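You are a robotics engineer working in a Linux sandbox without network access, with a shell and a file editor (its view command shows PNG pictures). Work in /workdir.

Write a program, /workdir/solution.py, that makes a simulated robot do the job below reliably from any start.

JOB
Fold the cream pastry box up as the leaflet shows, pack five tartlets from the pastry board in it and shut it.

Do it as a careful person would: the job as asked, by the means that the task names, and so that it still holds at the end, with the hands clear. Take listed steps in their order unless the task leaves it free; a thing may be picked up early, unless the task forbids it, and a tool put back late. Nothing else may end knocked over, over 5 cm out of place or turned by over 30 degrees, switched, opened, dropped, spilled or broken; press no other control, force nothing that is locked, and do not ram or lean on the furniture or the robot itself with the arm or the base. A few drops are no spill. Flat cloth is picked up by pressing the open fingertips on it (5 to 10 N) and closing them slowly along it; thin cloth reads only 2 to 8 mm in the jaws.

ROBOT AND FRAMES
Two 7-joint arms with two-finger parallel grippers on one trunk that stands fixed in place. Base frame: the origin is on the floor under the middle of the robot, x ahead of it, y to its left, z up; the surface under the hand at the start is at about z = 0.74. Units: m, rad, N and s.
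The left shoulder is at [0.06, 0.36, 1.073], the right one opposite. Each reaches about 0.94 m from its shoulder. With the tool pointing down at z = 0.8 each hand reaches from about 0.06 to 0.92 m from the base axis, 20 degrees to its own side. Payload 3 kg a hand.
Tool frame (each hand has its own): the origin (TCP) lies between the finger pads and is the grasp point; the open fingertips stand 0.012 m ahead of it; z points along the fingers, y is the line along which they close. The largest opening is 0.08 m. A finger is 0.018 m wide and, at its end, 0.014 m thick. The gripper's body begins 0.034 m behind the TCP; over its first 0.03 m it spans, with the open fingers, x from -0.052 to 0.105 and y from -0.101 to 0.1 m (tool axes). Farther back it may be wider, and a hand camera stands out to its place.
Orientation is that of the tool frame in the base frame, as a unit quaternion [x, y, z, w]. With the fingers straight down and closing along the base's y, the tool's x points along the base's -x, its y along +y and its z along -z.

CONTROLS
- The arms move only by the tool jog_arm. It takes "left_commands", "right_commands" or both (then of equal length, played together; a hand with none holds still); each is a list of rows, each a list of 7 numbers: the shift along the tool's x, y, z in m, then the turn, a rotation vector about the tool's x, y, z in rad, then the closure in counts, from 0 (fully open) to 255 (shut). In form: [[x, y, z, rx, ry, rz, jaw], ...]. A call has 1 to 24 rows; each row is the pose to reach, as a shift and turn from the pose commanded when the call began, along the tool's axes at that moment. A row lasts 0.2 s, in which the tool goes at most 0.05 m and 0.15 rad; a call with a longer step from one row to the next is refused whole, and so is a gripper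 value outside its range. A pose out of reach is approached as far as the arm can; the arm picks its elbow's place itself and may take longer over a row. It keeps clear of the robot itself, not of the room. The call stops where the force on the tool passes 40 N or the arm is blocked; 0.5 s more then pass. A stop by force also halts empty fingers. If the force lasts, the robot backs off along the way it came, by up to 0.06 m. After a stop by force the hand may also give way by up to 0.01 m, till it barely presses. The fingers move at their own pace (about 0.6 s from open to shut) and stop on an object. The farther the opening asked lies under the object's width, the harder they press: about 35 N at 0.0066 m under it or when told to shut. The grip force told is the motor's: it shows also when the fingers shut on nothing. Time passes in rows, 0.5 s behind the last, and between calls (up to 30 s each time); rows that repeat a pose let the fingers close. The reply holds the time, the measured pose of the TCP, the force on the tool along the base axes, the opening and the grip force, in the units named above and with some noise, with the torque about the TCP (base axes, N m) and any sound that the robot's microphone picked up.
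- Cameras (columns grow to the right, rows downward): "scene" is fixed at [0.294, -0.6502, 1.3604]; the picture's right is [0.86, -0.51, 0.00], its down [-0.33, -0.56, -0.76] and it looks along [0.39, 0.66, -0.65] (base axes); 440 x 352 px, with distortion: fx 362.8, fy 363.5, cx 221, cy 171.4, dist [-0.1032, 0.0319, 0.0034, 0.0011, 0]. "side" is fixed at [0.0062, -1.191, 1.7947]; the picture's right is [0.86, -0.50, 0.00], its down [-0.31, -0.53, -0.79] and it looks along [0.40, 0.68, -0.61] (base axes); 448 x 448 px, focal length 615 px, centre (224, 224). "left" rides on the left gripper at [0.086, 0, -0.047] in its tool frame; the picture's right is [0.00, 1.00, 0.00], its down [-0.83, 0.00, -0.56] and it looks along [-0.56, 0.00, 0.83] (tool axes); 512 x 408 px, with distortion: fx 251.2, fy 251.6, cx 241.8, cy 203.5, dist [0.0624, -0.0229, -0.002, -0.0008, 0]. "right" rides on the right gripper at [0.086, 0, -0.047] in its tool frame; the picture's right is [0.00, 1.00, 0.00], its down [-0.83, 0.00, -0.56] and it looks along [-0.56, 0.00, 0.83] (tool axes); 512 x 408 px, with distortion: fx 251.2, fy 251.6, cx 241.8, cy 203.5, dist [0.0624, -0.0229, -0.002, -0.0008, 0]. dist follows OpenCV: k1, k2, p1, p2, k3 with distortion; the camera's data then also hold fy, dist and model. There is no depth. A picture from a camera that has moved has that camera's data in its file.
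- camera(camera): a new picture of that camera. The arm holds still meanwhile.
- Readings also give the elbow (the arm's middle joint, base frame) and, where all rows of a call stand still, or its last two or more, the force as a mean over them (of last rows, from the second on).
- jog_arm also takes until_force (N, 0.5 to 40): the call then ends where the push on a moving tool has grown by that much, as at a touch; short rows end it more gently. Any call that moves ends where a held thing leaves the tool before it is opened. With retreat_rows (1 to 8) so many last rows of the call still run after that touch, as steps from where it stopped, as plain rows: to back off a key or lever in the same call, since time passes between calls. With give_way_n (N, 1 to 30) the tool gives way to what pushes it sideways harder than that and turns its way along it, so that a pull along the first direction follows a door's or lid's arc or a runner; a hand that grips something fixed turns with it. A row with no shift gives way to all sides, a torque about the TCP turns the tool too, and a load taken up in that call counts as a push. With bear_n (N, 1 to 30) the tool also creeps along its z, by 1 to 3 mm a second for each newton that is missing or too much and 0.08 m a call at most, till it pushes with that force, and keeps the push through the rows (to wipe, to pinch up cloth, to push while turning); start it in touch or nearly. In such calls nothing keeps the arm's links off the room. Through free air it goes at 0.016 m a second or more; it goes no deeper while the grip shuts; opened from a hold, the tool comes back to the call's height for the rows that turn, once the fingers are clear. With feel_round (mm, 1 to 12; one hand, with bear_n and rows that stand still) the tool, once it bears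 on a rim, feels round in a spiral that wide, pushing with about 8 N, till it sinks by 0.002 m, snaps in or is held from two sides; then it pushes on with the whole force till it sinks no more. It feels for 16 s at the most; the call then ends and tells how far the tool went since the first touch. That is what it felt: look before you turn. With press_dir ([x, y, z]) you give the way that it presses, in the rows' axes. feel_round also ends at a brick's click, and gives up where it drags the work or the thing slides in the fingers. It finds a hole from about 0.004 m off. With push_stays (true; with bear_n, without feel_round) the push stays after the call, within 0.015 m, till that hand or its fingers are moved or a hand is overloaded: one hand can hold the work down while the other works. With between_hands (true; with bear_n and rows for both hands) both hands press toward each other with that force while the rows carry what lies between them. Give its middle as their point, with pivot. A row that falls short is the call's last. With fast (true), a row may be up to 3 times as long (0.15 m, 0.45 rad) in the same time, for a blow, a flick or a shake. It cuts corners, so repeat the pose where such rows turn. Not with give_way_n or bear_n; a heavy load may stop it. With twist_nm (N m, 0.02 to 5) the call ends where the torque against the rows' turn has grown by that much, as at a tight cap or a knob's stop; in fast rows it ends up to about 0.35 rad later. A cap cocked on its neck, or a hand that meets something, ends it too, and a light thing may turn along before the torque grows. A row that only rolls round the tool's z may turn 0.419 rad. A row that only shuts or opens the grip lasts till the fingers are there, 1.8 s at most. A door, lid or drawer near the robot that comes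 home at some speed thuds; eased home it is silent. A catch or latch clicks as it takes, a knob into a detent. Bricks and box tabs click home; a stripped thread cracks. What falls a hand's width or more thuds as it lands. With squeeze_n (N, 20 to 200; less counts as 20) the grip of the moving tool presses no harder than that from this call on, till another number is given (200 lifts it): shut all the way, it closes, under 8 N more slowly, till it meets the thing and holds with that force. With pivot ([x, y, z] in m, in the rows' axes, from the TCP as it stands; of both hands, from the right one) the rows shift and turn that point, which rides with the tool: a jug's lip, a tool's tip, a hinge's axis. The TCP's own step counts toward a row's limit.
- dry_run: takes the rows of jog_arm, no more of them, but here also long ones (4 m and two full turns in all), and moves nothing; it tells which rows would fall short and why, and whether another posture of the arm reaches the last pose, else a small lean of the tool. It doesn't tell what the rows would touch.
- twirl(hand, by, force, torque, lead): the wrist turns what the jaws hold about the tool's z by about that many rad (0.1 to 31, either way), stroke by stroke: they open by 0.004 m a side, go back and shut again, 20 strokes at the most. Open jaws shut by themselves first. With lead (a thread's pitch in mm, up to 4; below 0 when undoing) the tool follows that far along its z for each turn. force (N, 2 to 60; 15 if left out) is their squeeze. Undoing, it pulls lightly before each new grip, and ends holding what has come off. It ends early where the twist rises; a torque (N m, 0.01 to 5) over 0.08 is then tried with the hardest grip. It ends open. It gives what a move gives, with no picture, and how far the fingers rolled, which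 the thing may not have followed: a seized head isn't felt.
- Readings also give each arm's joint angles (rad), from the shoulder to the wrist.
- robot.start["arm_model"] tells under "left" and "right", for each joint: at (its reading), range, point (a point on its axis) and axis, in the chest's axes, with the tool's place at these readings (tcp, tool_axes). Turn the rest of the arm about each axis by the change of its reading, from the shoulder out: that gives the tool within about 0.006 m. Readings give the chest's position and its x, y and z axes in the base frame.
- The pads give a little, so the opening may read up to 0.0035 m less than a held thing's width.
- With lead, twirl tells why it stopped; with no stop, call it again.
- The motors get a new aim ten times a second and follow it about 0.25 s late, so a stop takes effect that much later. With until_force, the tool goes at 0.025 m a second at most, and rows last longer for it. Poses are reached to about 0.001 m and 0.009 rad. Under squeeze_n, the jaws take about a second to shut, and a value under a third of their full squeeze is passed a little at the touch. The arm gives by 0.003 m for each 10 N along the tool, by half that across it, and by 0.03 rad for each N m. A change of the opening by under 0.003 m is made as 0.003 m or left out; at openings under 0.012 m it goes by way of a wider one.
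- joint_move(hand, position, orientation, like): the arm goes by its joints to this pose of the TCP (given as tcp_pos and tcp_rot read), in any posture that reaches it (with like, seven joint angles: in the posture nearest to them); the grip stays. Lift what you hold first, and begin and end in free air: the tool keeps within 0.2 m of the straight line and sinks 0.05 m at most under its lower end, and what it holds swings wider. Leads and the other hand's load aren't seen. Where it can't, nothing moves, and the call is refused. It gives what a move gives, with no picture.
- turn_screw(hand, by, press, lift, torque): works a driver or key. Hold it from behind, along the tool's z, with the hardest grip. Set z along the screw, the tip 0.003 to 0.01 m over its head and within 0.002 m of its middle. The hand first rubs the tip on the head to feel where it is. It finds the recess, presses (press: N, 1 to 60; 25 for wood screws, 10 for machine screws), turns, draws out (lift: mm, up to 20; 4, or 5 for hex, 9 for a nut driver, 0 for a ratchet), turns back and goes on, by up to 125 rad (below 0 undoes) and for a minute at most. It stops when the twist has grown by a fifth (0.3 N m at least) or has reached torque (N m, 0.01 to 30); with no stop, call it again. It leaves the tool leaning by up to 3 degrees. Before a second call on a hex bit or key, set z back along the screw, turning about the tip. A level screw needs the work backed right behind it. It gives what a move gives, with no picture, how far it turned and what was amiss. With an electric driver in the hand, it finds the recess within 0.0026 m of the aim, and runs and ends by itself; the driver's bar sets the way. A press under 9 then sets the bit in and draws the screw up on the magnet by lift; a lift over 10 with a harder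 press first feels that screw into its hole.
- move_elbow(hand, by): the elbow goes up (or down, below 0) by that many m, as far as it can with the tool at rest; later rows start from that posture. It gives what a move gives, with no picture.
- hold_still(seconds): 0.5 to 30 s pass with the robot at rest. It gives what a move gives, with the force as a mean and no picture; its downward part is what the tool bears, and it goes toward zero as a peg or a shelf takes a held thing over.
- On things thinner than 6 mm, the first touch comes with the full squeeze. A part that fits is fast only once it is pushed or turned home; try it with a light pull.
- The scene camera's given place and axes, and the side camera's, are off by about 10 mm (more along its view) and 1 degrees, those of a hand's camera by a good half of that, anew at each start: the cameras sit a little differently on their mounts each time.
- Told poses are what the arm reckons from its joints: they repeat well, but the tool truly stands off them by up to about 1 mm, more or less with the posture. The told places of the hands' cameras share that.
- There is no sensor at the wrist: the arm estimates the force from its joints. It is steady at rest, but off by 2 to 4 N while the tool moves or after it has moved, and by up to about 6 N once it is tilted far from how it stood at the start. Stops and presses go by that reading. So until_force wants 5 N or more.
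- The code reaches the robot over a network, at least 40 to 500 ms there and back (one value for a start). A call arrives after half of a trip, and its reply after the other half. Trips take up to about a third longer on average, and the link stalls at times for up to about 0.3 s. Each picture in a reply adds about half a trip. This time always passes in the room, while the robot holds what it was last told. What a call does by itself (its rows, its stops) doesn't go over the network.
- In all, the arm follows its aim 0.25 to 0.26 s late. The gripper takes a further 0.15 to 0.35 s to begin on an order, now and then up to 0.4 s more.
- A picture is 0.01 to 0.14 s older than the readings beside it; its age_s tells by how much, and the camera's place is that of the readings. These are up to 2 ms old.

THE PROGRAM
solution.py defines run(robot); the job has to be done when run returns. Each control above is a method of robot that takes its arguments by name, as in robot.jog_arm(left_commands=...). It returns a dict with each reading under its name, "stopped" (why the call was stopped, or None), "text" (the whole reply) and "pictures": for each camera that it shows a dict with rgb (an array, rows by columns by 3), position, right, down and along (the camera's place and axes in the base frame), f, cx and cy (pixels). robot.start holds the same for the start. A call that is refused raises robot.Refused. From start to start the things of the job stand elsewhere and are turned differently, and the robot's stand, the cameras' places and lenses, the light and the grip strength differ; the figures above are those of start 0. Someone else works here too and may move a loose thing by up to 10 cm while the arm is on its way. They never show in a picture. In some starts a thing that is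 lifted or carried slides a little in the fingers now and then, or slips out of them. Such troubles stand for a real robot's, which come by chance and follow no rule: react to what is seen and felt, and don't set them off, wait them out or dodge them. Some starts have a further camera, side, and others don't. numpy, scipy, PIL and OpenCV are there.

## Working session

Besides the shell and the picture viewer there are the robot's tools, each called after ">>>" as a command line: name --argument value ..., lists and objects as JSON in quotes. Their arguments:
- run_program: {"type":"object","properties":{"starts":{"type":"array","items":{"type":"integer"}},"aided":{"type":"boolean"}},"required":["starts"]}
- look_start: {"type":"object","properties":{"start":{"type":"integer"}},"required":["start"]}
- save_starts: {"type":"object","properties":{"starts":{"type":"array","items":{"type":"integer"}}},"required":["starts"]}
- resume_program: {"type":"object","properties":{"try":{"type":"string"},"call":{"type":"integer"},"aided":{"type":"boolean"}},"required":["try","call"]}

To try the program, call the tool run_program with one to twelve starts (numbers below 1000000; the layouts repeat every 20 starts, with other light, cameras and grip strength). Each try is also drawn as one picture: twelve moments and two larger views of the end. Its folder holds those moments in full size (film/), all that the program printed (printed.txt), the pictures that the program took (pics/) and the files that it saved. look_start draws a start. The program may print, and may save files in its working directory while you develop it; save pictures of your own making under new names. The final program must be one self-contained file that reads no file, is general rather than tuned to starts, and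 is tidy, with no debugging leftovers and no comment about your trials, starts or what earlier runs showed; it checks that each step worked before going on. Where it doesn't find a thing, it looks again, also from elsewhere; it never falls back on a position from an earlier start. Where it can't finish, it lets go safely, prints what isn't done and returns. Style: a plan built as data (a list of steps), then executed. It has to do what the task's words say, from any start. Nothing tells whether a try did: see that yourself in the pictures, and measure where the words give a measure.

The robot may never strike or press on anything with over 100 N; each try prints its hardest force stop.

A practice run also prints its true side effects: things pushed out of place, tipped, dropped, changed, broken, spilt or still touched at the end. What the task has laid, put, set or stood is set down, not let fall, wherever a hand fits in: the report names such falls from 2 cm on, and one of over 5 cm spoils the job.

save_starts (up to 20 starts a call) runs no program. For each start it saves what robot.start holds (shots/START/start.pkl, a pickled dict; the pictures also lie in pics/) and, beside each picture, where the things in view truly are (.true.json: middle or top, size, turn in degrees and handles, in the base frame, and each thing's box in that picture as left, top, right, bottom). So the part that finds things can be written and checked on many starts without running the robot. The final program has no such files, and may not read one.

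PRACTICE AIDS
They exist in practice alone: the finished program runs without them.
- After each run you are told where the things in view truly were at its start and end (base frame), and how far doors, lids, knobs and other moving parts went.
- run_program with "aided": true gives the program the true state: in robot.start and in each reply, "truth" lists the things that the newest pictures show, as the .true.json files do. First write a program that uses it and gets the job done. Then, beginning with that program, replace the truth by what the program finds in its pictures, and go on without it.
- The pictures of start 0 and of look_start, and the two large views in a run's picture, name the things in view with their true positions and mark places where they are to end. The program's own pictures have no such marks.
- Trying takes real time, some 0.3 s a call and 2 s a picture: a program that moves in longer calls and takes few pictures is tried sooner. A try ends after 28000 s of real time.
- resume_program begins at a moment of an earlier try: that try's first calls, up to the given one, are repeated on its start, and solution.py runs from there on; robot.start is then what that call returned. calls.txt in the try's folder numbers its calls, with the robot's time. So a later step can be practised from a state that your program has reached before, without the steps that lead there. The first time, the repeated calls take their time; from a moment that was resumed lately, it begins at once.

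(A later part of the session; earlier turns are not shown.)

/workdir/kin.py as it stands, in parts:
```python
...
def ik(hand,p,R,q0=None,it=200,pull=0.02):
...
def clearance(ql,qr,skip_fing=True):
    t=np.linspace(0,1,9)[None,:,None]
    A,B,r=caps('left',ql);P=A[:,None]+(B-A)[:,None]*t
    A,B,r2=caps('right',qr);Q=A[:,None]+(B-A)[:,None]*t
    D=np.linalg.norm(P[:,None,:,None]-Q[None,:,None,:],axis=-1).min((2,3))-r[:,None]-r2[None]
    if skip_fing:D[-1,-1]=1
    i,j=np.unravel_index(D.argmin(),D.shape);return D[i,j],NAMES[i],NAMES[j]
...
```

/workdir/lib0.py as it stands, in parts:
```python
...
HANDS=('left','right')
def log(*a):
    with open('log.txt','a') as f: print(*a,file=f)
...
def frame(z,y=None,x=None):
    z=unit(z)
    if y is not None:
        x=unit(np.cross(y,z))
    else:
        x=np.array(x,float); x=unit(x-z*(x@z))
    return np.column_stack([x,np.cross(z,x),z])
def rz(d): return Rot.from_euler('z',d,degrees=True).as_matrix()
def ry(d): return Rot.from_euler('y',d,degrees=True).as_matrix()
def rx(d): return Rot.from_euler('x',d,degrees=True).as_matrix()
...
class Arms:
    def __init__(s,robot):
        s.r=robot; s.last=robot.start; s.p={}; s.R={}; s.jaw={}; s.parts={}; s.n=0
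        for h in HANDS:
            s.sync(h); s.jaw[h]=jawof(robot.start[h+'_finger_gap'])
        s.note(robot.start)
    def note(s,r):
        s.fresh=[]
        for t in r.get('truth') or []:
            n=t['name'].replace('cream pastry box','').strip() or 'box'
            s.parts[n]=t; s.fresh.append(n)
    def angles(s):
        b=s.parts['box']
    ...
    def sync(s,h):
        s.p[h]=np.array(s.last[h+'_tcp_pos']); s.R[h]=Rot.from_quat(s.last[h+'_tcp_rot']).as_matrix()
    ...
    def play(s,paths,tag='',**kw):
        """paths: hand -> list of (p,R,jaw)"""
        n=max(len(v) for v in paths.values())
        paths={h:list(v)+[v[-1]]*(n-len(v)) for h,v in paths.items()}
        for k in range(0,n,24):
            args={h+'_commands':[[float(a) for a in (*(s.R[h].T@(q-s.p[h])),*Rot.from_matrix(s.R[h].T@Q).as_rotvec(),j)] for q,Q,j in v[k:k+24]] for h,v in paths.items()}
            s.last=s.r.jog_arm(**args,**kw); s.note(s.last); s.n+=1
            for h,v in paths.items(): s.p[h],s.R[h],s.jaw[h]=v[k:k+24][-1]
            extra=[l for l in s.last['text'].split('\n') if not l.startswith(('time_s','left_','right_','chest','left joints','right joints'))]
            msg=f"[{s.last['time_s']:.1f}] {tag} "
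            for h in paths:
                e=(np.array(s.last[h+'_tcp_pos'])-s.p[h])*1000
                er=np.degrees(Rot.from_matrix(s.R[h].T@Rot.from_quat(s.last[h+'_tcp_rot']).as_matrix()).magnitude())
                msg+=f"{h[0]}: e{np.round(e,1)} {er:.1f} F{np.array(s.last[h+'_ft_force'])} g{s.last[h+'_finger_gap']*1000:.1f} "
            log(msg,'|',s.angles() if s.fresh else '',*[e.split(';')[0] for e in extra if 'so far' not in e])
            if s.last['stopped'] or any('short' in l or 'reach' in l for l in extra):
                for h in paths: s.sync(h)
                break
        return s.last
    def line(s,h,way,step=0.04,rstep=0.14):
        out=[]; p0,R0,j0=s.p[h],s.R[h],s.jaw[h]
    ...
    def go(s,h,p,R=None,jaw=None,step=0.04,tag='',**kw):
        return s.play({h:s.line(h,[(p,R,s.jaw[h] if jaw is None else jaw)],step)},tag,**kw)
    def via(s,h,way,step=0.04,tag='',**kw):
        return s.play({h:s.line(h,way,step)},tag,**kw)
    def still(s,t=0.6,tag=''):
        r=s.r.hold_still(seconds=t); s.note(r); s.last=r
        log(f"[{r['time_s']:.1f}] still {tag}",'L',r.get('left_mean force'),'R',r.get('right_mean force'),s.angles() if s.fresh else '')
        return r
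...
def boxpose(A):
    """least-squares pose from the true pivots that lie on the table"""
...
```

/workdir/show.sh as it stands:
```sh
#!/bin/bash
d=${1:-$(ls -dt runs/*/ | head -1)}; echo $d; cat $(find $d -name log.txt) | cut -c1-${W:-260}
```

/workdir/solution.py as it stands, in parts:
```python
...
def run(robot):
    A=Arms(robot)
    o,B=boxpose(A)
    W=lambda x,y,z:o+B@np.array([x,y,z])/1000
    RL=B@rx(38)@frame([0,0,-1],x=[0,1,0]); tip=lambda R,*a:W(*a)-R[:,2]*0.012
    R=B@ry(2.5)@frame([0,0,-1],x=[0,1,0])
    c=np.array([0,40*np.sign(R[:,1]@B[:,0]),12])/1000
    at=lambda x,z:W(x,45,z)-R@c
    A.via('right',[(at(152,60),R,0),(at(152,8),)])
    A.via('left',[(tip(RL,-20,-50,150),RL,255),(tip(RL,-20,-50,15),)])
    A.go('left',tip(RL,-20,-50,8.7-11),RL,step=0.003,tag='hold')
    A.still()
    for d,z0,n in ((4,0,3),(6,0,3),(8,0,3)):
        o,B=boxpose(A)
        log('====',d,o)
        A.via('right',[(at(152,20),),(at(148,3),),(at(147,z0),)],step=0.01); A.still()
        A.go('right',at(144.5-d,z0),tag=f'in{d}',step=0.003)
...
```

>>> run_program --starts '[0]' --aided true

```text
start 0: the program ran to its end; ended at 28 s after 17 calls; force stops 0; side effects: tart box is still touched; tart box right side is still touched; picture: runs/007_start0/film.png
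truly, at the start (base frame, m): cream pastry box middle [0.665, -0.058, 0.741], turned 169.0 degrees; tartlet middle [0.637, 0.191, 0.761], turned -83.0 degrees; cream pastry box inside top [0.665, -0.059, 0.743], turned 169.0 degrees; tartlet middle [0.717, 0.164, 0.761], turned -58.0 degrees; tartlet middle [0.557, 0.217, 0.761], turned -108.0 degrees; tartlet middle [0.702, 0.253, 0.761], turned -8.0 degrees; tartlet middle [0.622, 0.28, 0.761], turned -33.0 degrees; cream pastry box back wall middle [0.646, -0.154, 0.741], turned to -0.0 degrees (shut 90.0, open 0.0); cream pastry box right back ear middle [0.528, -0.131, 0.741], turned to 0.0 degrees (shut 90.0, open 0.0); cream pastry box right lid wing middle [0.52, -0.228, 0.741], turned to 0.0 degrees (shut 90.0, open 0.0); cream pastry box lid middle [0.629, -0.246, 0.741], turned to 0.0 degrees (shut 90.0, open 0.0); cream pastry box right side middle [0.546, -0.035, 0.741], turned to 0.0 degrees (shut 90.0, open 0.0); cream pastry box lid flap middle [0.612, -0.333, 0.741], turned to 0.0 degrees (shut 90.0, open 0.0); cream pastry box left back ear middle [0.765, -0.176, 0.741], turned to 0.0 degrees (shut 90.0, open 0.0); cream pastry box left lid wing middle [0.736, -0.269, 0.741], turned to 0.0 degrees (shut 90.0, open 0.0); cream pastry box left side middle [0.783, -0.081, 0.741], turned to 0.0 degrees (shut 90.0, open 0.0)
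truly, at the end (base frame, m): cream pastry box middle [0.674, -0.058, 0.742], turned 172.0 degrees; tartlet middle [0.637, 0.191, 0.761], turned -83.0 degrees; cream pastry box inside top [0.674, -0.06, 0.743], turned 172.0 degrees; tartlet middle [0.717, 0.164, 0.761], turned -58.0 degrees; tartlet middle [0.557, 0.217, 0.761], turned -108.0 degrees; tartlet middle [0.702, 0.253, 0.761], turned -8.0 degrees; tartlet middle [0.622, 0.28, 0.761], turned -33.0 degrees; cream pastry box front wall middle [0.688, 0.039, 0.742], turned to 0.0 degrees (shut 90.0, open 0.0); cream pastry box right side middle [0.555, -0.041, 0.746], turned to 10.0 degrees (shut 90.0, open 0.0); cream pastry box right back ear middle [0.541, -0.137, 0.746], turned to 0.0 degrees (shut 90.0, open 0.0); cream pastry box wall top middle [0.692, 0.066, 0.742], turned to -0.0 degrees (shut 90.0, open 0.0); cream pastry box inner wall middle [0.696, 0.093, 0.742], turned to -0.0 degrees (shut 90.0, open 0.0); cream pastry box left front ear middle [0.808, 0.023, 0.742], turned to 0.0 degrees (shut 90.0, open 0.0); cream pastry box left side middle [0.793, -0.075, 0.742], turned to 0.0 degrees (shut 90.0, open 0.0); cream pastry box back wall middle [0.66, -0.155, 0.742], turned to -0.0 degrees (shut 90.0, open 0.0); cream pastry box right front ear middle [0.569, 0.058, 0.746], turned to 0.0 degrees (shut 90.0, open 0.0)
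truly, parts that move: cream pastry box back wall turns from 90 (shut) to 0 (open) degrees: -0 at the start, -0 to -0 on the way, -0 at the end; cream pastry box right back ear turns from 90 (shut) to 0 (open) degrees: 0 at the start, 0 to 0 on the way, 0 at the end; cream pastry box right lid wing turns from 90 (shut) to 0 (open) degrees: 0 at the start, 0 to 0 on the way, 0 at the end; cream pastry box lid turns from 90 (shut) to 0 (open) degrees: 0 at the start, 0 to 0 on the way, 0 at the end; cream pastry box right side turns from 90 (shut) to 0 (open) degrees: 0 at the start, 0 to 10.4 on the way, 10 at the end; cream pastry box lid flap turns from 90 (shut) to 0 (open) degrees: 0 at the start, 0 to 0 on the way, 0 at the end; cream pastry box left back ear turns from 90 (shut) to 0 (open) degrees: 0 at the start, 0 to 0 on the way, 0 at the end; cream pastry box left lid wing turns from 90 (shut) to 0 (open) degrees: 0 at the start, 0 to 0 on the way, 0 at the end
```

```bash
cd /workdir; ./show.sh
```

```text
runs/007_start0/
[3.1]  r: e[-0.4 -0.2 -0. ] 0.4 F[0.  1.2 0.7] g80.0  | box [0.665, -0.058, 0.741] 169.0 t0 
[7.0]  l: e[ 0.1 -0.7  1.1] 0.3 F[ 0.7 -1.   0.2] g0.0  | box [0.665, -0.058, 0.741] 169.0 t0 
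[8.8] hold l: e[ 0.8 -0.5 10.5] 0.3 F[-4.2  1.7 17.5] g0.0  | box [0.666, -0.058, 0.741] 169.0 t0 
[10.0] still  L [-5.7, 2.3, 18.33] R [-1.24, 0.09, 0.67] box [0.666, -0.058, 0.741] 169.0 t0 
==== 4 [ 0.66594022 -0.05821146  0.74      ]
[11.7]  r: e[-0.7  0.3  0.3] 0.4 F[-2.   0.8  4. ] g80.0  | box [0.666, -0.058, 0.741] 169.0 t0 
[12.9] still  L [-5.39, 2.1, 18.18] R [-1.52, 1.74, 3.18] box [0.666, -0.058, 0.741] 169.0 t0 
[14.1] in4 r: e[-2.  -0.3  0.3] 0.6 F[-5.2 -0.3  2.1] g80.0  | box [0.667, -0.058, 0.741] 169.0 t0 
[15.4] arc15 r: e[-1.1 -0.3  0.1] 0.3 F[-1.2 -0.5  0.7] g80.0  | box [0.668, -0.058, 0.741] 169.0 t0 
==== 6 [ 0.66775127 -0.05839957  0.74      ]
[17.0]  r: e[-0.3 -0.5  0.6] 0.3 F[-1.1  1.3  1.2] g80.0  | box [0.668, -0.058, 0.741] 169.0 t0 
[18.2] still  L [-1.15, 2.0, 15.6] R [-1.07, 1.25, 1.23] box [0.668, -0.058, 0.741] 169.0 t0 
[19.4] in6 r: e[-4.   0.5  0.2] 0.5 F[-10.4  -0.3   4.1] g80.0  | box [0.669, -0.058, 0.741] 170.0 t0 
[20.7] arc15 r: e[-3.3 -0.  -1.8] 0.3 F[-7.2  0.6 -0.3] g80.0  | box [0.67, -0.058, 0.742] 170.0 t0 RS=10
[21.9] arc30 r: e[-0.5 -0.1 -0.2] 0.1 F[ 0.6 -0.4  1.8] g80.0  | box [0.671, -0.058, 0.741] 170.0 t0 
==== 8 [ 0.67075114 -0.05807211  0.74      ]
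[23.6]  r: e[-0.4  0.2  0.7] 0.0 F[ 1.  -0.8  1.3] g80.0  | box [0.671, -0.058, 0.741] 170.0 t0 
[24.8] still  L [-0.11, 0.82, 16.53] R [1.41, -0.38, 1.19] box [0.671, -0.058, 0.741] 170.0 t0 
[26.2] in8 r: e[-5.6  0.6 -0. ] 0.8 F[-12.2   1.3   3. ] g80.0  | box [0.672, -0.058, 0.741] 171.0 t0 
[27.4] arc15 r: e[-4.8 -1.  -2.7] 0.7 F[-9.6  0.1 -1.1] g80.0  | box [0.674, -0.058, 0.742] 172.0 t0 RS=10
```

```bash
cd /workdir; cat lib0.py > solution.py; cat >> solution.py <<'E'
def run(robot):
    A=Arms(robot)
    o,B=boxpose(A)
    W=lambda x,y,z:o+B@np.array([x,y,z])/1000
    RL=B@rx(38)@frame([0,0,-1],x=[0,1,0]); tip=lambda R,*a:W(*a)-R[:,2]*0.012
    R=B@frame([0,0,-1],x=[1,0,0])
    c=np.array([-8.7,0,12])/1000
    Y=-25
    at=lambda x,z:W(x,Y,z)-R@c
    A.via('right',[(at(152,60),R,255),(at(152,8),)])
    A.via('left',[(tip(RL,-70,Y+5,150),RL,255),(tip(RL,-70,Y+5,15),)])
    A.go('left',tip(RL,-70,Y+5,8.7-14),RL,step=0.003,tag='hold')
    A.still()
    for d,z0,n in ((8,0,3),(11,0,3)):
        o,B=boxpose(A)
        log('====',d,o)
        A.via('right',[(at(152,20),),(at(148,3),),(at(147,z0),)],step=0.01); A.still()
        A.go('right',at(144.5-d,z0),tag=f'in{d}',step=0.003)
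        arc=lambda t:at(96.5-d*np.cos(np.radians(t))+48*np.cos(np.radians(t)),z0+48*np.sin(np.radians(t)))
        A.via('right',[(arc(t),) for t in np.linspace(0,15,4)[1:]],tag='arc15')
        if A.parts['right side']['now']>6:
            A.via('right',[(arc(t),) for t in np.linspace(15,30,4)[1:]],tag='arc30')
        if A.parts['right side']['now']>20:
            A.via('right',[(arc(t),) for t in np.linspace(30,50,4)[1:]],tag='arc50')
        if A.parts['right side']['now']>35: break
    else: return
    o,B=boxpose(A)
    for th in (70,90,110,130):
        t=np.radians(th); p=at(96.5+48*np.cos(t)+1.5,48*np.sin(t)-(8 if th<=90 else 2))
        A.go('right',p,step=0.005,tag=f'push{th}')
        A.still()
        for back in (15,30,50):
            t=np.radians(th-back); A.go('right',at(96.5+48*np.cos(t)+1.5,max(48*np.sin(t)-8,5)),step=0.01,tag=f'back{back}')
        A.still(2)
E
```

```text
(no output)
```

>>> run_program --starts '[0]' --aided true

```text
start 0: the program ran to its end; ended at 21 s after 12 calls; force stops 0; side effects: tart box is still touched; picture: runs/008_start0/film.png
truly, at the start (base frame, m): cream pastry box middle [0.665, -0.058, 0.741], turned 169.0 degrees; tartlet middle [0.637, 0.191, 0.761], turned -83.0 degrees; cream pastry box inside top [0.665, -0.059, 0.743], turned 169.0 degrees; tartlet middle [0.717, 0.164, 0.761], turned -58.0 degrees; tartlet middle [0.557, 0.217, 0.761], turned -108.0 degrees; tartlet middle [0.702, 0.253, 0.761], turned -8.0 degrees; tartlet middle [0.622, 0.28, 0.761], turned -33.0 degrees; cream pastry box back wall middle [0.646, -0.154, 0.741], turned to -0.0 degrees (shut 90.0, open 0.0); cream pastry box right back ear middle [0.528, -0.131, 0.741], turned to 0.0 degrees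 (shut 90.0, open 0.0); cream pastry box right lid wing middle [0.52, -0.228, 0.741], turned to 0.0 degrees (shut 90.0, open 0.0); cream pastry box lid middle [0.629, -0.246, 0.741], turned to 0.0 degrees (shut 90.0, open 0.0); cream pastry box right side middle [0.546, -0.035, 0.741], turned to 0.0 degrees (shut 90.0, open 0.0); cream pastry box lid flap middle [0.612, -0.333, 0.741], turned to 0.0 degrees (shut 90.0, open 0.0); cream pastry box left back ear middle [0.765, -0.176, 0.741], turned to 0.0 degrees (shut 90.0, open 0.0); cream pastry box left lid wing middle [0.736, -0.269, 0.741], turned to 0.0 degrees (shut 90.0, open 0.0); cream pastry box left side middle [0.783, -0.081, 0.741], turned to 0.0 degrees (shut 90.0, open 0.0)
truly, at the end (base frame, m): cream pastry box middle [0.672, -0.058, 0.741], turned 169.0 degrees; tartlet middle [0.637, 0.191, 0.761], turned -83.0 degrees; cream pastry box inside top [0.672, -0.06, 0.743], turned 169.0 degrees; tartlet middle [0.717, 0.164, 0.761], turned -58.0 degrees; tartlet middle [0.557, 0.217, 0.761], turned -108.0 degrees; tartlet middle [0.702, 0.253, 0.761], turned -8.0 degrees; tartlet middle [0.622, 0.28, 0.761], turned -33.0 degrees; cream pastry box right side middle [0.554, -0.035, 0.742], turned to 0.5 degrees (shut 90.0, open 0.0); cream pastry box left side middle [0.791, -0.081, 0.742], turned to 0.0 degrees (shut 90.0, open 0.0); cream pastry box right front ear middle [0.573, 0.063, 0.742], turned to 0.0 degrees (shut 90.0, open 0.0); cream pastry box left front ear middle [0.81, 0.017, 0.742], turned to 0.0 degrees (shut 90.0, open 0.0); cream pastry box front wall middle [0.691, 0.038, 0.742], turned to 0.0 degrees (shut 90.0, open 0.0); cream pastry box wall top middle [0.696, 0.065, 0.742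], turned to 0.0 degrees (shut 90.0, open 0.0); cream pastry box right back ear middle [0.536, -0.131, 0.742], turned to 0.0 degrees (shut 90.0, open 0.0); cream pastry box left back ear middle [0.772, -0.177, 0.742], turned to 0.0 degrees (shut 90.0, open 0.0); cream pastry box inner wall middle [0.701, 0.091, 0.742], turned to -0.0 degrees (shut 90.0, open 0.0)
truly, parts that move: cream pastry box back wall turns from 90 (shut) to 0 (open) degrees: -0 at the start, -0 to -0 on the way, -0 at the end; cream pastry box right back ear turns from 90 (shut) to 0 (open) degrees: 0 at the start, 0 to 0 on the way, 0 at the end; cream pastry box right lid wing turns from 90 (shut) to 0 (open) degrees: 0 at the start, 0 to 0 on the way, 0 at the end; cream pastry box lid turns from 90 (shut) to 0 (open) degrees: 0 at the start, 0 to 0 on the way, 0 at the end; cream pastry box right side turns from 90 (shut) to 0 (open) degrees: 0 at the start, 0 to 1 on the way, 0.5 at the end; cream pastry box lid flap turns from 90 (shut) to 0 (open) degrees: 0 at the start, 0 to 0 on the way, 0 at the end; cream pastry box left back ear turns from 90 (shut) to 0 (open) degrees: 0 at the start, 0 to 0 on the way, 0 at the end; cream pastry box left lid wing turns from 90 (shut) to 0 (open) degrees: 0 at the start, 0 to 0 on the way, 0 at the end
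```

```bash
cd /workdir; ./show.sh
```

```text
runs/008_start0/
[2.4]  r: e[-0.4 -0.4  0.1] 0.3 F[-0.4 -0.3  1.3] g0.0  | box [0.665, -0.058, 0.741] 169.0 t0 
[6.4]  l: e[-0.4 -1.   1.1] 0.3 F[-1.7 -0.1  1.4] g0.0  | box [0.665, -0.058, 0.741] 169.0 t0 
[8.5] hold l: e[ 1.1 -0.6 13.3] 0.4 F[-8.6  3.6 23.3] g0.0  | box [0.666, -0.058, 0.741] 169.0 t0 
[9.7] still  L [-8.6, 3.61, 23.19] R [-1.64, -0.27, 0.72] box [0.666, -0.058, 0.741] 169.0 t0 
==== 8 [ 0.66565591 -0.0581698   0.74      ]
[11.3]  r: e[-1.2 -0.4  0.4] 0.3 F[ 0.1 -0.3  1.4] g0.0  | box [0.666, -0.058, 0.741] 169.0 t0 
[12.5] still  L [-8.14, 3.3, 23.03] R [0.15, -0.31, 1.35] box [0.666, -0.058, 0.741] 169.0 t0 
[14.0] in8 r: e[-4.4  1.3  0.3] 0.5 F[-8.4  1.8  3.2] g0.0  | box [0.669, -0.058, 0.741] 169.0 t0 
[15.2] arc15 r: e[-0.6  0.3  0.4] 0.3 F[-1.5 -0.5  0.9] g0.0  | box [0.669, -0.059, 0.741] 169.0 t0 RS=1
==== 11 [ 0.669193 -0.058677  0.74    ]
[16.9]  r: e[ 0.  -0.4  0.3] 0.3 F[-0.8  1.   2. ] g0.0  | box [0.669, -0.059, 0.741] 169.0 t0 RS=1
[18.1] still  L [1.95, -0.43, 19.95] R [-0.9, 0.97, 1.9] box [0.669, -0.059, 0.741] 169.0 t0 RS=1
[19.7] in11 r: e[-7.3  2.8  0. ] 0.9 F[-18.2   3.    6.3] g0.0  | box [0.672, -0.058, 0.741] 169.0 t0 
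[20.9] arc15 r: e[-0.5  0.2 -0.4] 0.4 F[-0.9 -0.3  3.3] g0.0  | box [0.672, -0.058, 0.741] 169.0 t0 
```

```bash
cd /workdir; python3 - <<'E'
s=open('solution.py').read()
s=s.replace("""    R=B@frame([0,0,-1],x=[1,0,0])
    c=np.array([-8.7,0,12])/1000
    Y=-25
""","""    R=B@ry(2.5)@frame([0,0,-1],x=[0,1,0])
    c=np.array([0,40*np.sign(R[:,1]@B[:,0]),12])/1000
    Y=0
""").replace("at(152,60),R,255","at(152,60),R,0").replace("Y+5","Y-50").replace("(8,0,3),(11,0,3)","(9,0,3),(12,0,3)")
open('solution.py','w').write(s)
from kin import *
from lib0 import *
B=rz(169);o=np.array([0.665,-0.058,0.74])
W=lambda x,y,z:o+B@np.array([x,y,z])/1000
for xs in (144,110,75):
    RL=B@rx(38)@frame([0,0,-1],x=[0,1,0]); pl=W(-70,-50,3)-RL[:,2]*0.012
    RR=B@frame([0,0,-1],x=[0,1,0]); pr=W(xs-40,0,0 if xs>140 else 40)-RR[:,2]*0.012
    ql,e1=ik('left',pl,RL);qr,e2=ik('right',pr,RR)
    print(xs,round(e1,4),round(e2,4),clearance(ql,qr))
E
```

```text
144 0.0 0.0 (np.float64(0.04014795490360398), 'hand', 'hand')
110 0.0 0.0 (np.float64(0.019641658244479398), 'cam', 'hand')
75 0.0 0.0 (np.float64(-0.00948438461130921), 'cam', 'hand')
```

>>> run_program --starts '[0]' --aided true

```text
start 0: the program ran to its end; ended at 66 s after 40 calls; force stops 0; side effects: tart box is still touched; tart box right side is still touched; picture: runs/009_start0/film.png
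truly, at the start (base frame, m): cream pastry box middle [0.665, -0.058, 0.741], turned 169.0 degrees; tartlet middle [0.637, 0.191, 0.761], turned -83.0 degrees; cream pastry box inside top [0.665, -0.059, 0.743], turned 169.0 degrees; tartlet middle [0.717, 0.164, 0.761], turned -58.0 degrees; tartlet middle [0.557, 0.217, 0.761], turned -108.0 degrees; tartlet middle [0.702, 0.253, 0.761], turned -8.0 degrees; tartlet middle [0.622, 0.28, 0.761], turned -33.0 degrees; cream pastry box back wall middle [0.646, -0.154, 0.741], turned to -0.0 degrees (shut 90.0, open 0.0); cream pastry box right back ear middle [0.528, -0.131, 0.741], turned to 0.0 degrees (shut 90.0, open 0.0); cream pastry box right lid wing middle [0.52, -0.228, 0.741], turned to 0.0 degrees (shut 90.0, open 0.0); cream pastry box lid middle [0.629, -0.246, 0.741], turned to 0.0 degrees (shut 90.0, open 0.0); cream pastry box right side middle [0.546, -0.035, 0.741], turned to 0.0 degrees (shut 90.0, open 0.0); cream pastry box lid flap middle [0.612, -0.333, 0.741], turned to 0.0 degrees (shut 90.0, open 0.0); cream pastry box left back ear middle [0.765, -0.176, 0.741], turned to 0.0 degrees (shut 90.0, open 0.0); cream pastry box left lid wing middle [0.736, -0.269, 0.741], turned to 0.0 degrees (shut 90.0, open 0.0); cream pastry box left side middle [0.783, -0.081, 0.741], turned to 0.0 degrees (shut 90.0, open 0.0)
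truly, at the end (base frame, m): cream pastry box middle [0.674, -0.06, 0.741], turned 171.0 degrees; tartlet middle [0.637, 0.191, 0.761], turned -83.0 degrees; cream pastry box inside top [0.674, -0.062, 0.743], turned 171.0 degrees; tartlet middle [0.717, 0.164, 0.761], turned -58.0 degrees; tartlet middle [0.557, 0.217, 0.761], turned -108.0 degrees; tartlet middle [0.702, 0.253, 0.761], turned -8.0 degrees; tartlet middle [0.622, 0.28, 0.761], turned -33.0 degrees; cream pastry box right side middle [0.574, -0.045, 0.765], turned to 79.3 degrees (shut 90.0, open 0.0); cream pastry box left front ear middle [0.809, 0.02, 0.742], turned to 0.0 degrees (shut 90.0, open 0.0); cream pastry box left side middle [0.793, -0.079, 0.742], turned to 0.1 degrees (shut 90.0, open 0.0); cream pastry box front wall middle [0.689, 0.037, 0.742], turned to 0.0 degrees (shut 90.0, open 0.0); cream pastry box wall top middle [0.693, 0.064, 0.742], turned to -0.0 degrees (shut 90.0, open 0.0); cream pastry box right front ear middle [0.59, 0.054, 0.765], turned to 0.0 degrees (shut 90.0, open 0.0); cream pastry box right back ear middle [0.559, -0.141, 0.765], turned to 0.0 degrees (shut 90.0, open 0.0); cream pastry box inner wall middle [0.698, 0.09, 0.742], turned to -0.0 degrees (shut 90.0, open 0.0); cream pastry box back wall middle [0.659, -0.157, 0.742], turned to 0.0 degrees (shut 90.0, open 0.0)
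truly, parts that move: cream pastry box back wall turns from 90 (shut) to 0 (open) degrees: -0 at the start, -0 to -0 on the way, 0 at the end; cream pastry box right back ear turns from 90 (shut) to 0 (open) degrees: 0 at the start, 0 to 0 on the way, 0 at the end; cream pastry box right lid wing turns from 90 (shut) to 0 (open) degrees: 0 at the start, 0 to 0 on the way, 0 at the end; cream pastry box lid turns from 90 (shut) to 0 (open) degrees: 0 at the start, 0 to 0 on the way, 0 at the end; cream pastry box right side turns from 90 (shut) to 0 (open) degrees: 0 at the start, 0 to 129.1 on the way, 79.3 at the end; cream pastry box lid flap turns from 90 (shut) to 0 (open) degrees: 0 at the start, 0 to 0 on the way, 0 at the end; cream pastry box left back ear turns from 90 (shut) to 0 (open) degrees: 0 at the start, 0 to 0 on the way, 0 at the end; cream pastry box left lid wing turns from 90 (shut) to 0 (open) degrees: 0 at the start, 0 to 0 on the way, 0 at the end
```

```bash
cd /workdir; ./show.sh
```

```text
runs/009_start0/
[3.0]  r: e[-0.2 -0.9  0.1] 0.3 F[-0.1  0.9  1.2] g80.0  | box [0.665, -0.058, 0.741] 169.0 t0 
[6.8]  l: e[ 0.1 -0.5  0.6] 0.1 F[-1.6  1.5  0.2] g0.0  | box [0.665, -0.058, 0.741] 169.0 t0 
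[8.9] hold l: e[ 1.5 -0.6 13.5] 0.3 F[-8.1  4.2 23.3] g0.0  | box [0.666, -0.058, 0.741] 169.0 t0 
[10.1] still  L [-7.84, 4.1, 23.4] R [-0.46, 0.46, 1.76] box [0.666, -0.058, 0.741] 169.0 t0 
==== 9 [ 0.66625641 -0.05833251  0.74      ]
[12.5]  r: e[-0.5 -0.3  0.6] 0.2 F[-1.   1.4  2.8] g80.0  | box [0.666, -0.058, 0.741] 169.0 t0 
[13.7] still  L [-7.2, 3.67, 23.19] R [-1.06, 1.42, 2.8] box [0.666, -0.058, 0.741] 169.0 t0 
[15.1] in9 r: e[-5.2  0.6  0.2] 0.9 F[-15.6   0.6   6.9] g80.0  | box [0.67, -0.059, 0.741] 169.0 t0 
[16.4] arc15 r: e[-4.3 -0.5 -3.5] 0.8 F[-12.7  -0.8  -0.7] g80.0  | box [0.671, -0.059, 0.742] 170.0 t0 RS=11
[17.6] arc30 r: e[-4.2 -0.2 -2.8] 0.7 F[-10.8  -1.7   1.4] g80.0  | box [0.671, -0.059, 0.742] 170.0 t0 RS=26
[19.6] arc50 r: e[-0.4 -0.1  0.3] 0.2 F[ 0.1 -0.1  1.4] g80.0  | box [0.671, -0.059, 0.741] 170.0 t0 RS=13
==== 12 [ 0.67120113 -0.05883208  0.74      ]
[21.6]  r: e[-0.2  0.3  0.5] 0.2 F[1.2 0.6 2.5] g80.0  | box [0.671, -0.059, 0.741] 170.0 t0 RS=13
[22.8] still  L [2.62, -0.65, 18.31] R [0.78, 0.65, 2.78] box [0.671, -0.059, 0.741] 170.0 t0 RS=13
[24.5] in12 r: e[-7.3  1.3 -0. ] 1.0 F[-17.5  -1.5   7.5] g80.0  | box [0.674, -0.059, 0.741] 170.0 t0 RS=13
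[25.7] arc15 r: e[-4.7  0.8 -0.7] 0.7 F[-11.6   0.    3.2] g80.0  | box [0.674, -0.059, 0.741] 170.0 t0 RS=28
[26.9] arc30 r: e[-2.2 -0.2 -1.7] 0.3 F[-4.9  1.2  0.8] g80.0  | box [0.674, -0.059, 0.742] 170.0 t0 RS=42
[28.2] arc50 r: e[-1.1 -0.7 -1.5] 0.4 F[-1.9  1.5 -0.1] g80.0  | box [0.674, -0.059, 0.742] 170.0 t0 RS=58
[29.2] push70 r: e[-1.6  0.8  1.4] 0.5 F[-5.6  0.9  6.1] g80.0  | box [0.674, -0.059, 0.741] 170.0 t0 RS=67
[30.4] still  L [7.22, 1.04, 18.11] R [-5.43, 0.8, 6.2] box [0.674, -0.059, 0.741] 170.0 t0 RS=67
[31.5] back15 r: e[-1.1  0.8  0.5] 0.3 F[-2.   2.2  3.6] g80.0  | box [0.674, -0.059, 0.741] 170.0 t0 RS=52
[32.5] back30 r: e[-0.2  0.1  0.7] 0.1 F[-1.4  1.7  2.7] g80.0  | box [0.674, -0.059, 0.741] 170.0 t0 RS=38
[33.5] back50 r: e[-0.1  0.2  0. ] 0.2 F[0.6 0.3 1.9] g80.0  | box [0.674, -0.059, 0.741] 170.0 t0 RS=26
[36.1] still  L [6.2, 1.34, 18.73] R [0.67, 0.34, 1.81] box [0.674, -0.059, 0.741] 170.0 t0 RS=26
[39.2] push90 r: e[-1.7 -0.1 -2. ] 0.3 F[-3.6  1.7 -1. ] g80.0  | box [0.674, -0.059, 0.742] 170.0 t0 RS=88
[40.4] still  L [5.82, 1.34, 18.81] R [-3.67, 1.42, -0.99] box [0.674, -0.059, 0.742] 170.0 t0 RS=88
[41.4] back15 r: e[-0.1  0.3  0.3] 0.3 F[-1.5  1.   1.9] g80.0  | box [0.674, -0.059, 0.741] 170.0 t0 RS=74
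[42.5] back30 r: e[-0.1 -0.   0.2] 0.2 F[-0.1  0.9  0.3] g80.0  | box [0.674, -0.059, 0.741] 170.0 t0 RS=59
[43.5] back50 r: e[ 0.3 -0.1  0.4] 0.2 F[ 1.  -0.6  0.1] g80.0  | box [0.674, -0.059, 0.741] 170.0 t0 RS=45
[46.2] still  L [5.42, 1.44, 19.03] R [0.99, -0.59, 0.04] box [0.674, -0.059, 0.741] 170.0 t0 RS=45
[49.2] push110 r: e[-1.1 -0.5 -0.6] 0.3 F[-3.2  0.8  0.1] g80.0  | box [0.674, -0.06, 0.741] 171.0 t0 RS=111
[50.4] still  L [5.37, 1.22, 18.99] R [-3.0, 0.68, 0.19] box [0.674, -0.06, 0.741] 171.0 t0 RS=111
[51.5] back15 r: e[0.  0.5 0.3] 0.1 F[-0.2  1.1  1.3] g80.0  | box [0.674, -0.06, 0.741] 171.0 t0 RS=96
[52.5] back30 r: e[-0.4  0.6  0.2] 0.3 F[ 0.  -0.3  0.7] g80.0  | box [0.674, -0.06, 0.741] 171.0 t0 RS=79
[53.5] back50 r: e[-0.5 -0.1  0.7] 0.1 F[ 0.5 -0.3  0.5] g80.0  | box [0.674, -0.06, 0.741] 171.0 t0 RS=59
[56.1] still  L [4.69, 1.47, 19.29] R [0.74, -0.22, 0.7] box [0.674, -0.06, 0.741] 171.0 t0 RS=59
[59.0] push130 r: e[-6.8  1.6 -2.8] 1.2 F[-19.3   3.2   0. ] g80.0  | box [0.674, -0.06, 0.742] 171.0 t0 RS=129
[60.2] still  L [14.88, -3.5, 17.23] R [-18.97, 3.15, -0.08] box [0.674, -0.06, 0.741] 171.0 t0 RS=129
[61.2] back15 r: e[-2.2  0.6 -1.4] 0.5 F[-4.4  3.3  0.3] g80.0  | box [0.674, -0.06, 0.741] 171.0 t0 RS=119
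[62.3] back30 r: e[-0.3 -0.   0.2] 0.3 F[-0.1 -0.5  0.9] g80.0  | box [0.674, -0.06, 0.741] 171.0 t0 RS=102
[63.3] back50 r: e[-0.5  0.2  0.4] 0.3 F[0.1 0.9 2.3] g80.0  | box [0.674, -0.06, 0.741] 171.0 t0 RS=79
[65.9] still  L [3.73, 0.77, 18.3] R [0.08, 1.07, 2.69] box [0.674, -0.06, 0.741] 171.0 t0 RS=79
```

```bash
cd /workdir; cat lib0.py > solution.py; cat >> solution.py <<'E'
def run(robot):
    A=Arms(robot)
    o,B=boxpose(A)
    W=lambda x,y,z:o+B@np.array([x,y,z])/1000
    R=B@ry(2.5)@frame([0,0,-1],x=[0,1,0])
    c=np.array([0,40*np.sign(R[:,1]@B[:,0]),12])/1000
    at=lambda x,z:W(x,0,z)-R@c
    A.go('right',at(150,22),step=0.01,tag='free'); A.still(1); A.still(8)
    A.via('left',[(A.p['left']+[0,0.02,0.1],),([0.55,0.3,1.0],)])
    A.still()
    # closed fingers, side face; push over and then down from above
    R=B@frame([0,0,-1],x=[1,0,0]); c=np.array([-8.7,0,12])/1000
    A.via('right',[(at(160,70),A.R['right']),(at(160,70),R,255),(at(140,20),)])
    A.via('left',[(W(-70,-60,150),),(W(-70,-70,8.7-8)-A.R['left'][:,2]*0.012,)],tag='hold')
    for th,dw in ((120,0),(150,0),(170,0),(170,10)):
        o,B=boxpose(A)
        t=np.radians(th)
        way=[(at(125,30),),(at(98,38),),(at(77,38),)]
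        if th>130: way+=[(at(62,35),),(at(96.5+44*np.cos(t)-4,48*np.sin(t)+4),)]
        A.via('right',way,step=0.008,tag=f'push{th}')
        A.still(0.6+dw)
        A.via('right',[(at(80,45),),(at(100,45),),(at(150,30),)],step=0.012,tag='free')
        A.still(2)
E
```

```text
(no output)
```

>>> resume_program --try "009_start0" --call 40 --aided true

```text
start 0: the program ran to its end; ended at 144 s after 23 calls; force stops 2, the hardest at 40 N; side effects: tart box front is still touched; picture: runs/010_start0/film.png
truly, at the start (base frame, m): cream pastry box middle [0.665, -0.058, 0.741], turned 169.0 degrees; tartlet middle [0.637, 0.191, 0.761], turned -83.0 degrees; cream pastry box inside top [0.665, -0.059, 0.743], turned 169.0 degrees; tartlet middle [0.717, 0.164, 0.761], turned -58.0 degrees; tartlet middle [0.557, 0.217, 0.761], turned -108.0 degrees; tartlet middle [0.702, 0.253, 0.761], turned -8.0 degrees; tartlet middle [0.622, 0.28, 0.761], turned -33.0 degrees; cream pastry box back wall middle [0.646, -0.154, 0.741], turned to -0.0 degrees (shut 90.0, open 0.0); cream pastry box right back ear middle [0.528, -0.131, 0.741], turned to 0.0 degrees (shut 90.0, open 0.0); cream pastry box right lid wing middle [0.52, -0.228, 0.741], turned to 0.0 degrees (shut 90.0, open 0.0); cream pastry box lid middle [0.629, -0.246, 0.741], turned to 0.0 degrees (shut 90.0, open 0.0); cream pastry box right side middle [0.546, -0.035, 0.741], turned to 0.0 degrees (shut 90.0, open 0.0); cream pastry box lid flap middle [0.612, -0.333, 0.741], turned to 0.0 degrees (shut 90.0, open 0.0); cream pastry box left back ear middle [0.765, -0.176, 0.741], turned to 0.0 degrees (shut 90.0, open 0.0); cream pastry box left lid wing middle [0.736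, -0.269, 0.741], turned to 0.0 degrees (shut 90.0, open 0.0); cream pastry box left side middle [0.783, -0.081, 0.741], turned to 0.0 degrees (shut 90.0, open 0.0)
truly, at the end (base frame, m): cream pastry box middle [0.819, -0.094, 0.742], turned 177.0 degrees; tartlet middle [0.637, 0.191, 0.761], turned -83.0 degrees; cream pastry box inside top [0.819, -0.096, 0.743], turned 177.0 degrees; tartlet middle [0.717, 0.164, 0.761], turned -58.0 degrees; tartlet middle [0.557, 0.217, 0.761], turned -108.0 degrees; tartlet middle [0.702, 0.253, 0.761], turned -8.0 degrees; tartlet middle [0.622, 0.28, 0.761], turned -33.0 degrees; cream pastry box right front ear middle [0.713, 0.01, 0.763], turned to -18.6 degrees (shut 90.0, open 0.0); cream pastry box front wall middle [0.825, 0.004, 0.742], turned to -0.0 degrees (shut 90.0, open 0.0); cream pastry box wall top middle [0.826, 0.031, 0.742], turned to 0.1 degrees (shut 90.0, open 0.0); cream pastry box right side middle [0.717, -0.088, 0.765], turned to 76.0 degrees (shut 90.0, open 0.0); cream pastry box inner wall middle [0.828, 0.058, 0.742], turned to 0.0 degrees (shut 90.0, open 0.0); cream pastry box right back ear middle [0.711, -0.186, 0.765], turned to 0.0 degrees (shut 90.0, open 0.0); cream pastry box left front ear middle [0.945, -0.001, 0.742], turned to 0.5 degrees (shut 90.0, open 0.0); cream pastry box back wall middle [0.814, -0.192, 0.742], turned to -0.0 degrees (shut 90.0, open 0.0); cream pastry box left side middle [0.94, -0.101, 0.742], turned to 0.1 degrees (shut 90.0, open 0.0)
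truly, parts that move: cream pastry box back wall turns from 90 (shut) to 0 (open) degrees: -0 at the start, -0.1 to -0 on the way, -0 at the end; cream pastry box right back ear turns from 90 (shut) to 0 (open) degrees: 0 at the start, 0 to 0 on the way, 0 at the end; cream pastry box right lid wing turns from 90 (shut) to 0 (open) degrees: 0 at the start, 0 to 0 on the way, 0 at the end; cream pastry box lid turns from 90 (shut) to 0 (open) degrees: 0 at the start, 0 to 0 on the way, -0 at the end; cream pastry box right side turns from 90 (shut) to 0 (open) degrees: 0 at the start, 0 to 129.1 on the way, 76 at the end; cream pastry box lid flap turns from 90 (shut) to 0 (open) degrees: 0 at the start, 0 to 0 on the way, 0 at the end; cream pastry box left back ear turns from 90 (shut) to 0 (open) degrees: 0 at the start, 0 to 0 on the way, 0 at the end; cream pastry box left lid wing turns from 90 (shut) to 0 (open) degrees: 0 at the start, 0 to 0 on the way, 0 at the end
```

```bash
cd /workdir; ./show.sh
```

```text
runs/010_start0/
[67.6] free r: e[-0.6 -0.1 -0.4] 0.1 F[-0.7  0.3  1.9] g80.0  | box [0.674, -0.06, 0.741] 171.0 t0 RS=69
[69.2] still  L [3.4, 0.86, 18.42] R [-0.72, 0.34, 1.92] box [0.674, -0.06, 0.741] 171.0 t0 RS=69
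[77.8] still  L [2.93, 0.91, 18.54] R [-0.73, 0.35, 1.96] box [0.674, -0.06, 0.741] 171.0 t0 RS=69
[81.8]  l: e[ -1.2  -1.9 -10.1] 0.9 F[-1.5 -0.5  2.2] g0.0  | box [0.672, -0.06, 0.742] 171.0 t0 RS=69
[83.0] still  L [-1.46, -0.71, 2.26] R [-0.05, 1.01, 2.19] box [0.672, -0.06, 0.742] 171.0 t0 RS=69
[87.0]  r: e[-0.3 -0.4 -0.3] 0.2 F[-1.3  1.4  0.2] g0.0  | box [0.672, -0.06, 0.742] 171.0 t0 RS=69
[90.6] hold l: e[-4.7 -3.2  7.9] 1.0 F[-1.3  1.2  5. ] g0.3  | box [0.672, -0.059, 0.742] 171.0 t0 RS=69 stopped in row 14 (left hand): the force on the tool passed its limit at 40 N (the readings are from after the stop)
[93.2] push120 r: e[ 0.3  0.3 -1. ] 0.3 F[-0.9  1.3  2.4] g0.0  | box [0.693, -0.063, 0.742] 171.0 t0 RS=90
[94.4] still  L [1.83, -0.28, 1.78] R [-0.91, 1.25, 2.26] box [0.693, -0.063, 0.742] 171.0 t0 RS=90
[96.7] free r: e[-0.2  0.6 -1.2] 0.2 F[0.5 1.4 2.7] g0.0  | box [0.695, -0.064, 0.742] 171.0 t0 RS=69
[99.3] still  L [0.85, -0.57, 1.28] R [0.51, 1.44, 2.67] box [0.695, -0.064, 0.742] 171.0 t0 RS=69
[103.5] push150 r: e[ 0.1 -0.1 -1.1] 0.2 F[-1.6  1.3  3.3] g0.0  | box [0.74, -0.072, 0.742] 171.0 t0 RFE=-4 RS=88
[104.8] still  L [0.98, 1.39, 1.03] R [-0.64, 1.33, 2.16] box [0.74, -0.072, 0.742] 171.0 t0 RFE=-4 RS=88
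[107.4] free r: e[-0.3  0.3 -1.1] 0.2 F[-1.1 -0.8  0.6] g0.0  | box [0.74, -0.073, 0.742] 171.0 t0 RFE=-1 RS=69
[110.0] still  L [0.45, 1.7, 1.54] R [-0.81, -0.88, 0.57] box [0.74, -0.073, 0.742] 171.0 t0 RFE=-1 RS=69
[115.0] push170 r: e[0.9 0.5 6.6] 1.6 F[-8.  -1.8 15.4] g0.0  | box [0.789, -0.08, 0.742] 174.0 t0 RFE=-36 RS=92
[116.3] still  L [1.18, 2.85, 2.44] R [-8.06, -1.8, 15.51] box [0.789, -0.08, 0.742] 174.0 t0 RFE=-36 RS=92
[119.1] free r: e[ 0.3 -0.4 -0.4] 0.0 F[-0.2  1.5  2.1] g0.0  | box [0.79, -0.083, 0.742] 174.0 t0 RFE=-18 RS=76
[121.9] still  L [-1.23, 2.6, 1.14] R [-0.25, 1.55, 2.03] box [0.79, -0.083, 0.742] 174.0 t0 RFE=-18 RS=76
[127.2] push170 r: e[-8.   8.3 14.2] 4.4 F[-4.  -0.4  3.5] g0.0  | box [0.819, -0.093, 0.742] 177.0 t0 RFE=-26 RS=115 stopped in row 23 (right hand): the force on the tool passed its limit at 40 N (the readings are from after the stop) (hand on the other arm)
[138.4] still  L [-0.29, -0.23, 1.21] R [-2.94, 0.41, 2.13] box [0.819, -0.093, 0.741] 177.0 t0 RFE=-25 RS=116
[141.1] free r: e[-0.6 -1.  -0.7] 0.8 F[-0.7 -0.2  0.9] g0.0  | box [0.819, -0.094, 0.742] 177.0 t0 RFE=-19 RS=76
[143.7] still  L [-1.99, 0.11, 1.9] R [-0.67, -0.09, 0.71] box [0.819, -0.094, 0.742] 177.0 t0 RFE=-19 RS=76
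```

```bash
cd /workdir; python3 - <<'E'
s=open('lib0.py').read()
s=s.replace("""        s.note(robot.start)
""","""        s.note(robot.start)
        if STATE and abs(STATE['t']-robot.start['time_s'])<0.11:
            for h in HANDS: s.p[h]=np.array(STATE['p'][h]); s.R[h]=np.array(STATE['R'][h]); s.jaw[h]=STATE['jaw'][h]
            log('state restored')
    def keep(s):
        with open('state.txt','a') as f: print(json.dumps(dict(t=s.last['time_s'],p={h:s.p[h].tolist() for h in HANDS},R={h:s.R[h].tolist() for h in HANDS},jaw=s.jaw)),file=f)
""")
s=s.replace("""                for h in paths: s.sync(h)
                break
""","""                for h in paths: s.sync(h)
                s.keep(); break
            s.keep()
""")
s=s.replace("r=s.r.hold_still(seconds=t); s.note(r); s.last=r","r=s.r.hold_still(seconds=t); s.note(r); s.last=r; s.keep()")
open('lib0.py','w').write(s)
E
cat > mk.py <<'E'
"""mk.py script [try call]: assemble solution.py from lib0 + script (+ the commanded pose at a resumed call)"""
import sys,json,glob
st=None
if len(sys.argv)>2:
    d='runs/'+sys.argv[2]; t=[float(l.split()[1]) for l in open(d+'/calls.txt') if l.split()[0]==sys.argv[3]][0]
    for f in glob.glob(d+'/**/state.txt',recursive=True):
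        for l in open(f):
            j=json.loads(l)
            if j['t']<=t+0.11: st=j
    if st: print('state at',st['t'],'for',t); st['t']=t
open('solution.py','w').write(f'STATE={st!r}\n'+open('lib0.py').read()+open(sys.argv[1]).read())
E
cat > e.py <<'E'
def run(robot):
    A=Arms(robot)
    o,B=boxpose(A)
    W=lambda x,y,z:o+B@np.array([x,y,z])/1000
    R=B@ry(2.5)@frame([0,0,-1],x=[0,1,0])
    c=np.array([0,40*np.sign(R[:,1]@B[:,0]),12])/1000
    at=lambda x,z:W(x,30,z)-R@c
    A.go('left',A.p['left']+[0,0.0,0.06]); A.sync('left')
    RL=A.R['left']
    A.via('left',[(W(-20,-120,80),),(W(-20,-120,8.7-11)-RL[:,2]*0.012,)],step=0.02,tag='hold')
    for th,dw in ((140,0),(155,0),(170,0),(178,0),(178,8)):
        o,B=boxpose(A)
        t=np.radians(th)
        way=[(at(125,25),),(at(98,38),),(at(77,38),),(at(64,33),)]
        way+=[(at(max(96.5+44*np.cos(t),56)-7,48*np.sin(t)+3),)]
        A.via('right',way,step=0.012,tag=f'push{th}')
        if dw: A.still(dw)
        A.via('right',[(at(70,45),),(at(100,42),),(at(130,30),)],step=0.012,tag='free')
E
python3 mk.py e.py
```

```text
(no output)
```

>>> resume_program --try "009_start0" --call 40 --aided true

```text
start 0: the program ran to its end; ended at 107 s after 13 calls; force stops 1, the hardest at 40 N; side effects: tart box roll is still touched; picture: runs/011_start0/film.png
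truly, at the start (base frame, m): cream pastry box middle [0.665, -0.058, 0.741], turned 169.0 degrees; tartlet middle [0.637, 0.191, 0.761], turned -83.0 degrees; cream pastry box inside top [0.665, -0.059, 0.743], turned 169.0 degrees; tartlet middle [0.717, 0.164, 0.761], turned -58.0 degrees; tartlet middle [0.557, 0.217, 0.761], turned -108.0 degrees; tartlet middle [0.702, 0.253, 0.761], turned -8.0 degrees; tartlet middle [0.622, 0.28, 0.761], turned -33.0 degrees; cream pastry box back wall middle [0.646, -0.154, 0.741], turned to -0.0 degrees (shut 90.0, open 0.0); cream pastry box right back ear middle [0.528, -0.131, 0.741], turned to 0.0 degrees (shut 90.0, open 0.0); cream pastry box right lid wing middle [0.52, -0.228, 0.741], turned to 0.0 degrees (shut 90.0, open 0.0); cream pastry box lid middle [0.629, -0.246, 0.741], turned to 0.0 degrees (shut 90.0, open 0.0); cream pastry box right side middle [0.546, -0.035, 0.741], turned to 0.0 degrees (shut 90.0, open 0.0); cream pastry box lid flap middle [0.612, -0.333, 0.741], turned to 0.0 degrees (shut 90.0, open 0.0); cream pastry box left back ear middle [0.765, -0.176, 0.741], turned to 0.0 degrees (shut 90.0, open 0.0); cream pastry box left lid wing middle [0.736, -0.269, 0.741], turned to 0.0 degrees (shut 90.0, open 0.0); cream pastry box left side middle [0.783, -0.081, 0.741], turned to 0.0 degrees (shut 90.0, open 0.0)
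truly, at the end (base frame, m): cream pastry box middle [0.809, -0.074, 0.742], turned 176.0 degrees; tartlet middle [0.637, 0.191, 0.761], turned -83.0 degrees; cream pastry box inside top [0.809, -0.075, 0.743], turned 176.0 degrees; tartlet middle [0.557, 0.217, 0.761], turned -108.0 degrees; cream pastry box right front ear middle [0.703, 0.027, 0.767], turned to -38.6 degrees (shut 90.0, open 0.0); cream pastry box right side middle [0.715, -0.068, 0.766], turned to 94.9 degrees (shut 90.0, open 0.0); cream pastry box right back ear middle [0.692, -0.158, 0.767], turned to -38.9 degrees (shut 90.0, open 0.0); cream pastry box wall top middle [0.817, 0.052, 0.741], turned to 0.0 degrees (shut 90.0, open 0.0); cream pastry box inner wall middle [0.819, 0.078, 0.742], turned to 0.2 degrees (shut 90.0, open 0.0); cream pastry box front wall middle [0.816, 0.024, 0.742], turned to -0.0 degrees (shut 90.0, open 0.0); cream pastry box back wall middle [0.803, -0.172, 0.742], turned to -0.0 degrees (shut 90.0, open 0.0); cream pastry box right lid wing middle [0.687, -0.26, 0.742], turned to 0.0 degrees (shut 90.0, open 0.0); pastry board middle [0.65, 0.229, 0.746], turned -108.0 degrees; cream pastry box lid middle [0.797, -0.265, 0.741], turned to 0.0 degrees (shut 90.0, open 0.0); cream pastry box left front ear middle [0.936, 0.018, 0.742], turned to 0.1 degrees (shut 90.0, open 0.0); cream pastry box left side middle [0.93, -0.082, 0.742], turned to 0.5 degrees (shut 90.0, open 0.0)
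truly, parts that move: cream pastry box back wall turns from 90 (shut) to 0 (open) degrees: -0 at the start, -0.1 to 0.1 on the way, -0 at the end; cream pastry box right back ear turns from 90 (shut) to 0 (open) degrees: 0 at the start, -74 to 0 on the way, -38.9 at the end; cream pastry box right lid wing turns from 90 (shut) to 0 (open) degrees: 0 at the start, 0 to 0 on the way, 0 at the end; cream pastry box lid turns from 90 (shut) to 0 (open) degrees: 0 at the start, 0 to 0.1 on the way, 0 at the end; cream pastry box right side turns from 90 (shut) to 0 (open) degrees: 0 at the start, 0 to 161.1 on the way, 94.9 at the end; cream pastry box lid flap turns from 90 (shut) to 0 (open) degrees: 0 at the start, 0 to 0 on the way, 0 at the end; cream pastry box left back ear turns from 90 (shut) to 0 (open) degrees: 0 at the start, 0 to 1.2 on the way, 0.9 at the end; cream pastry box left lid wing turns from 90 (shut) to 0 (open) degrees: 0 at the start, 0 to 0 on the way, 0 at the end
```

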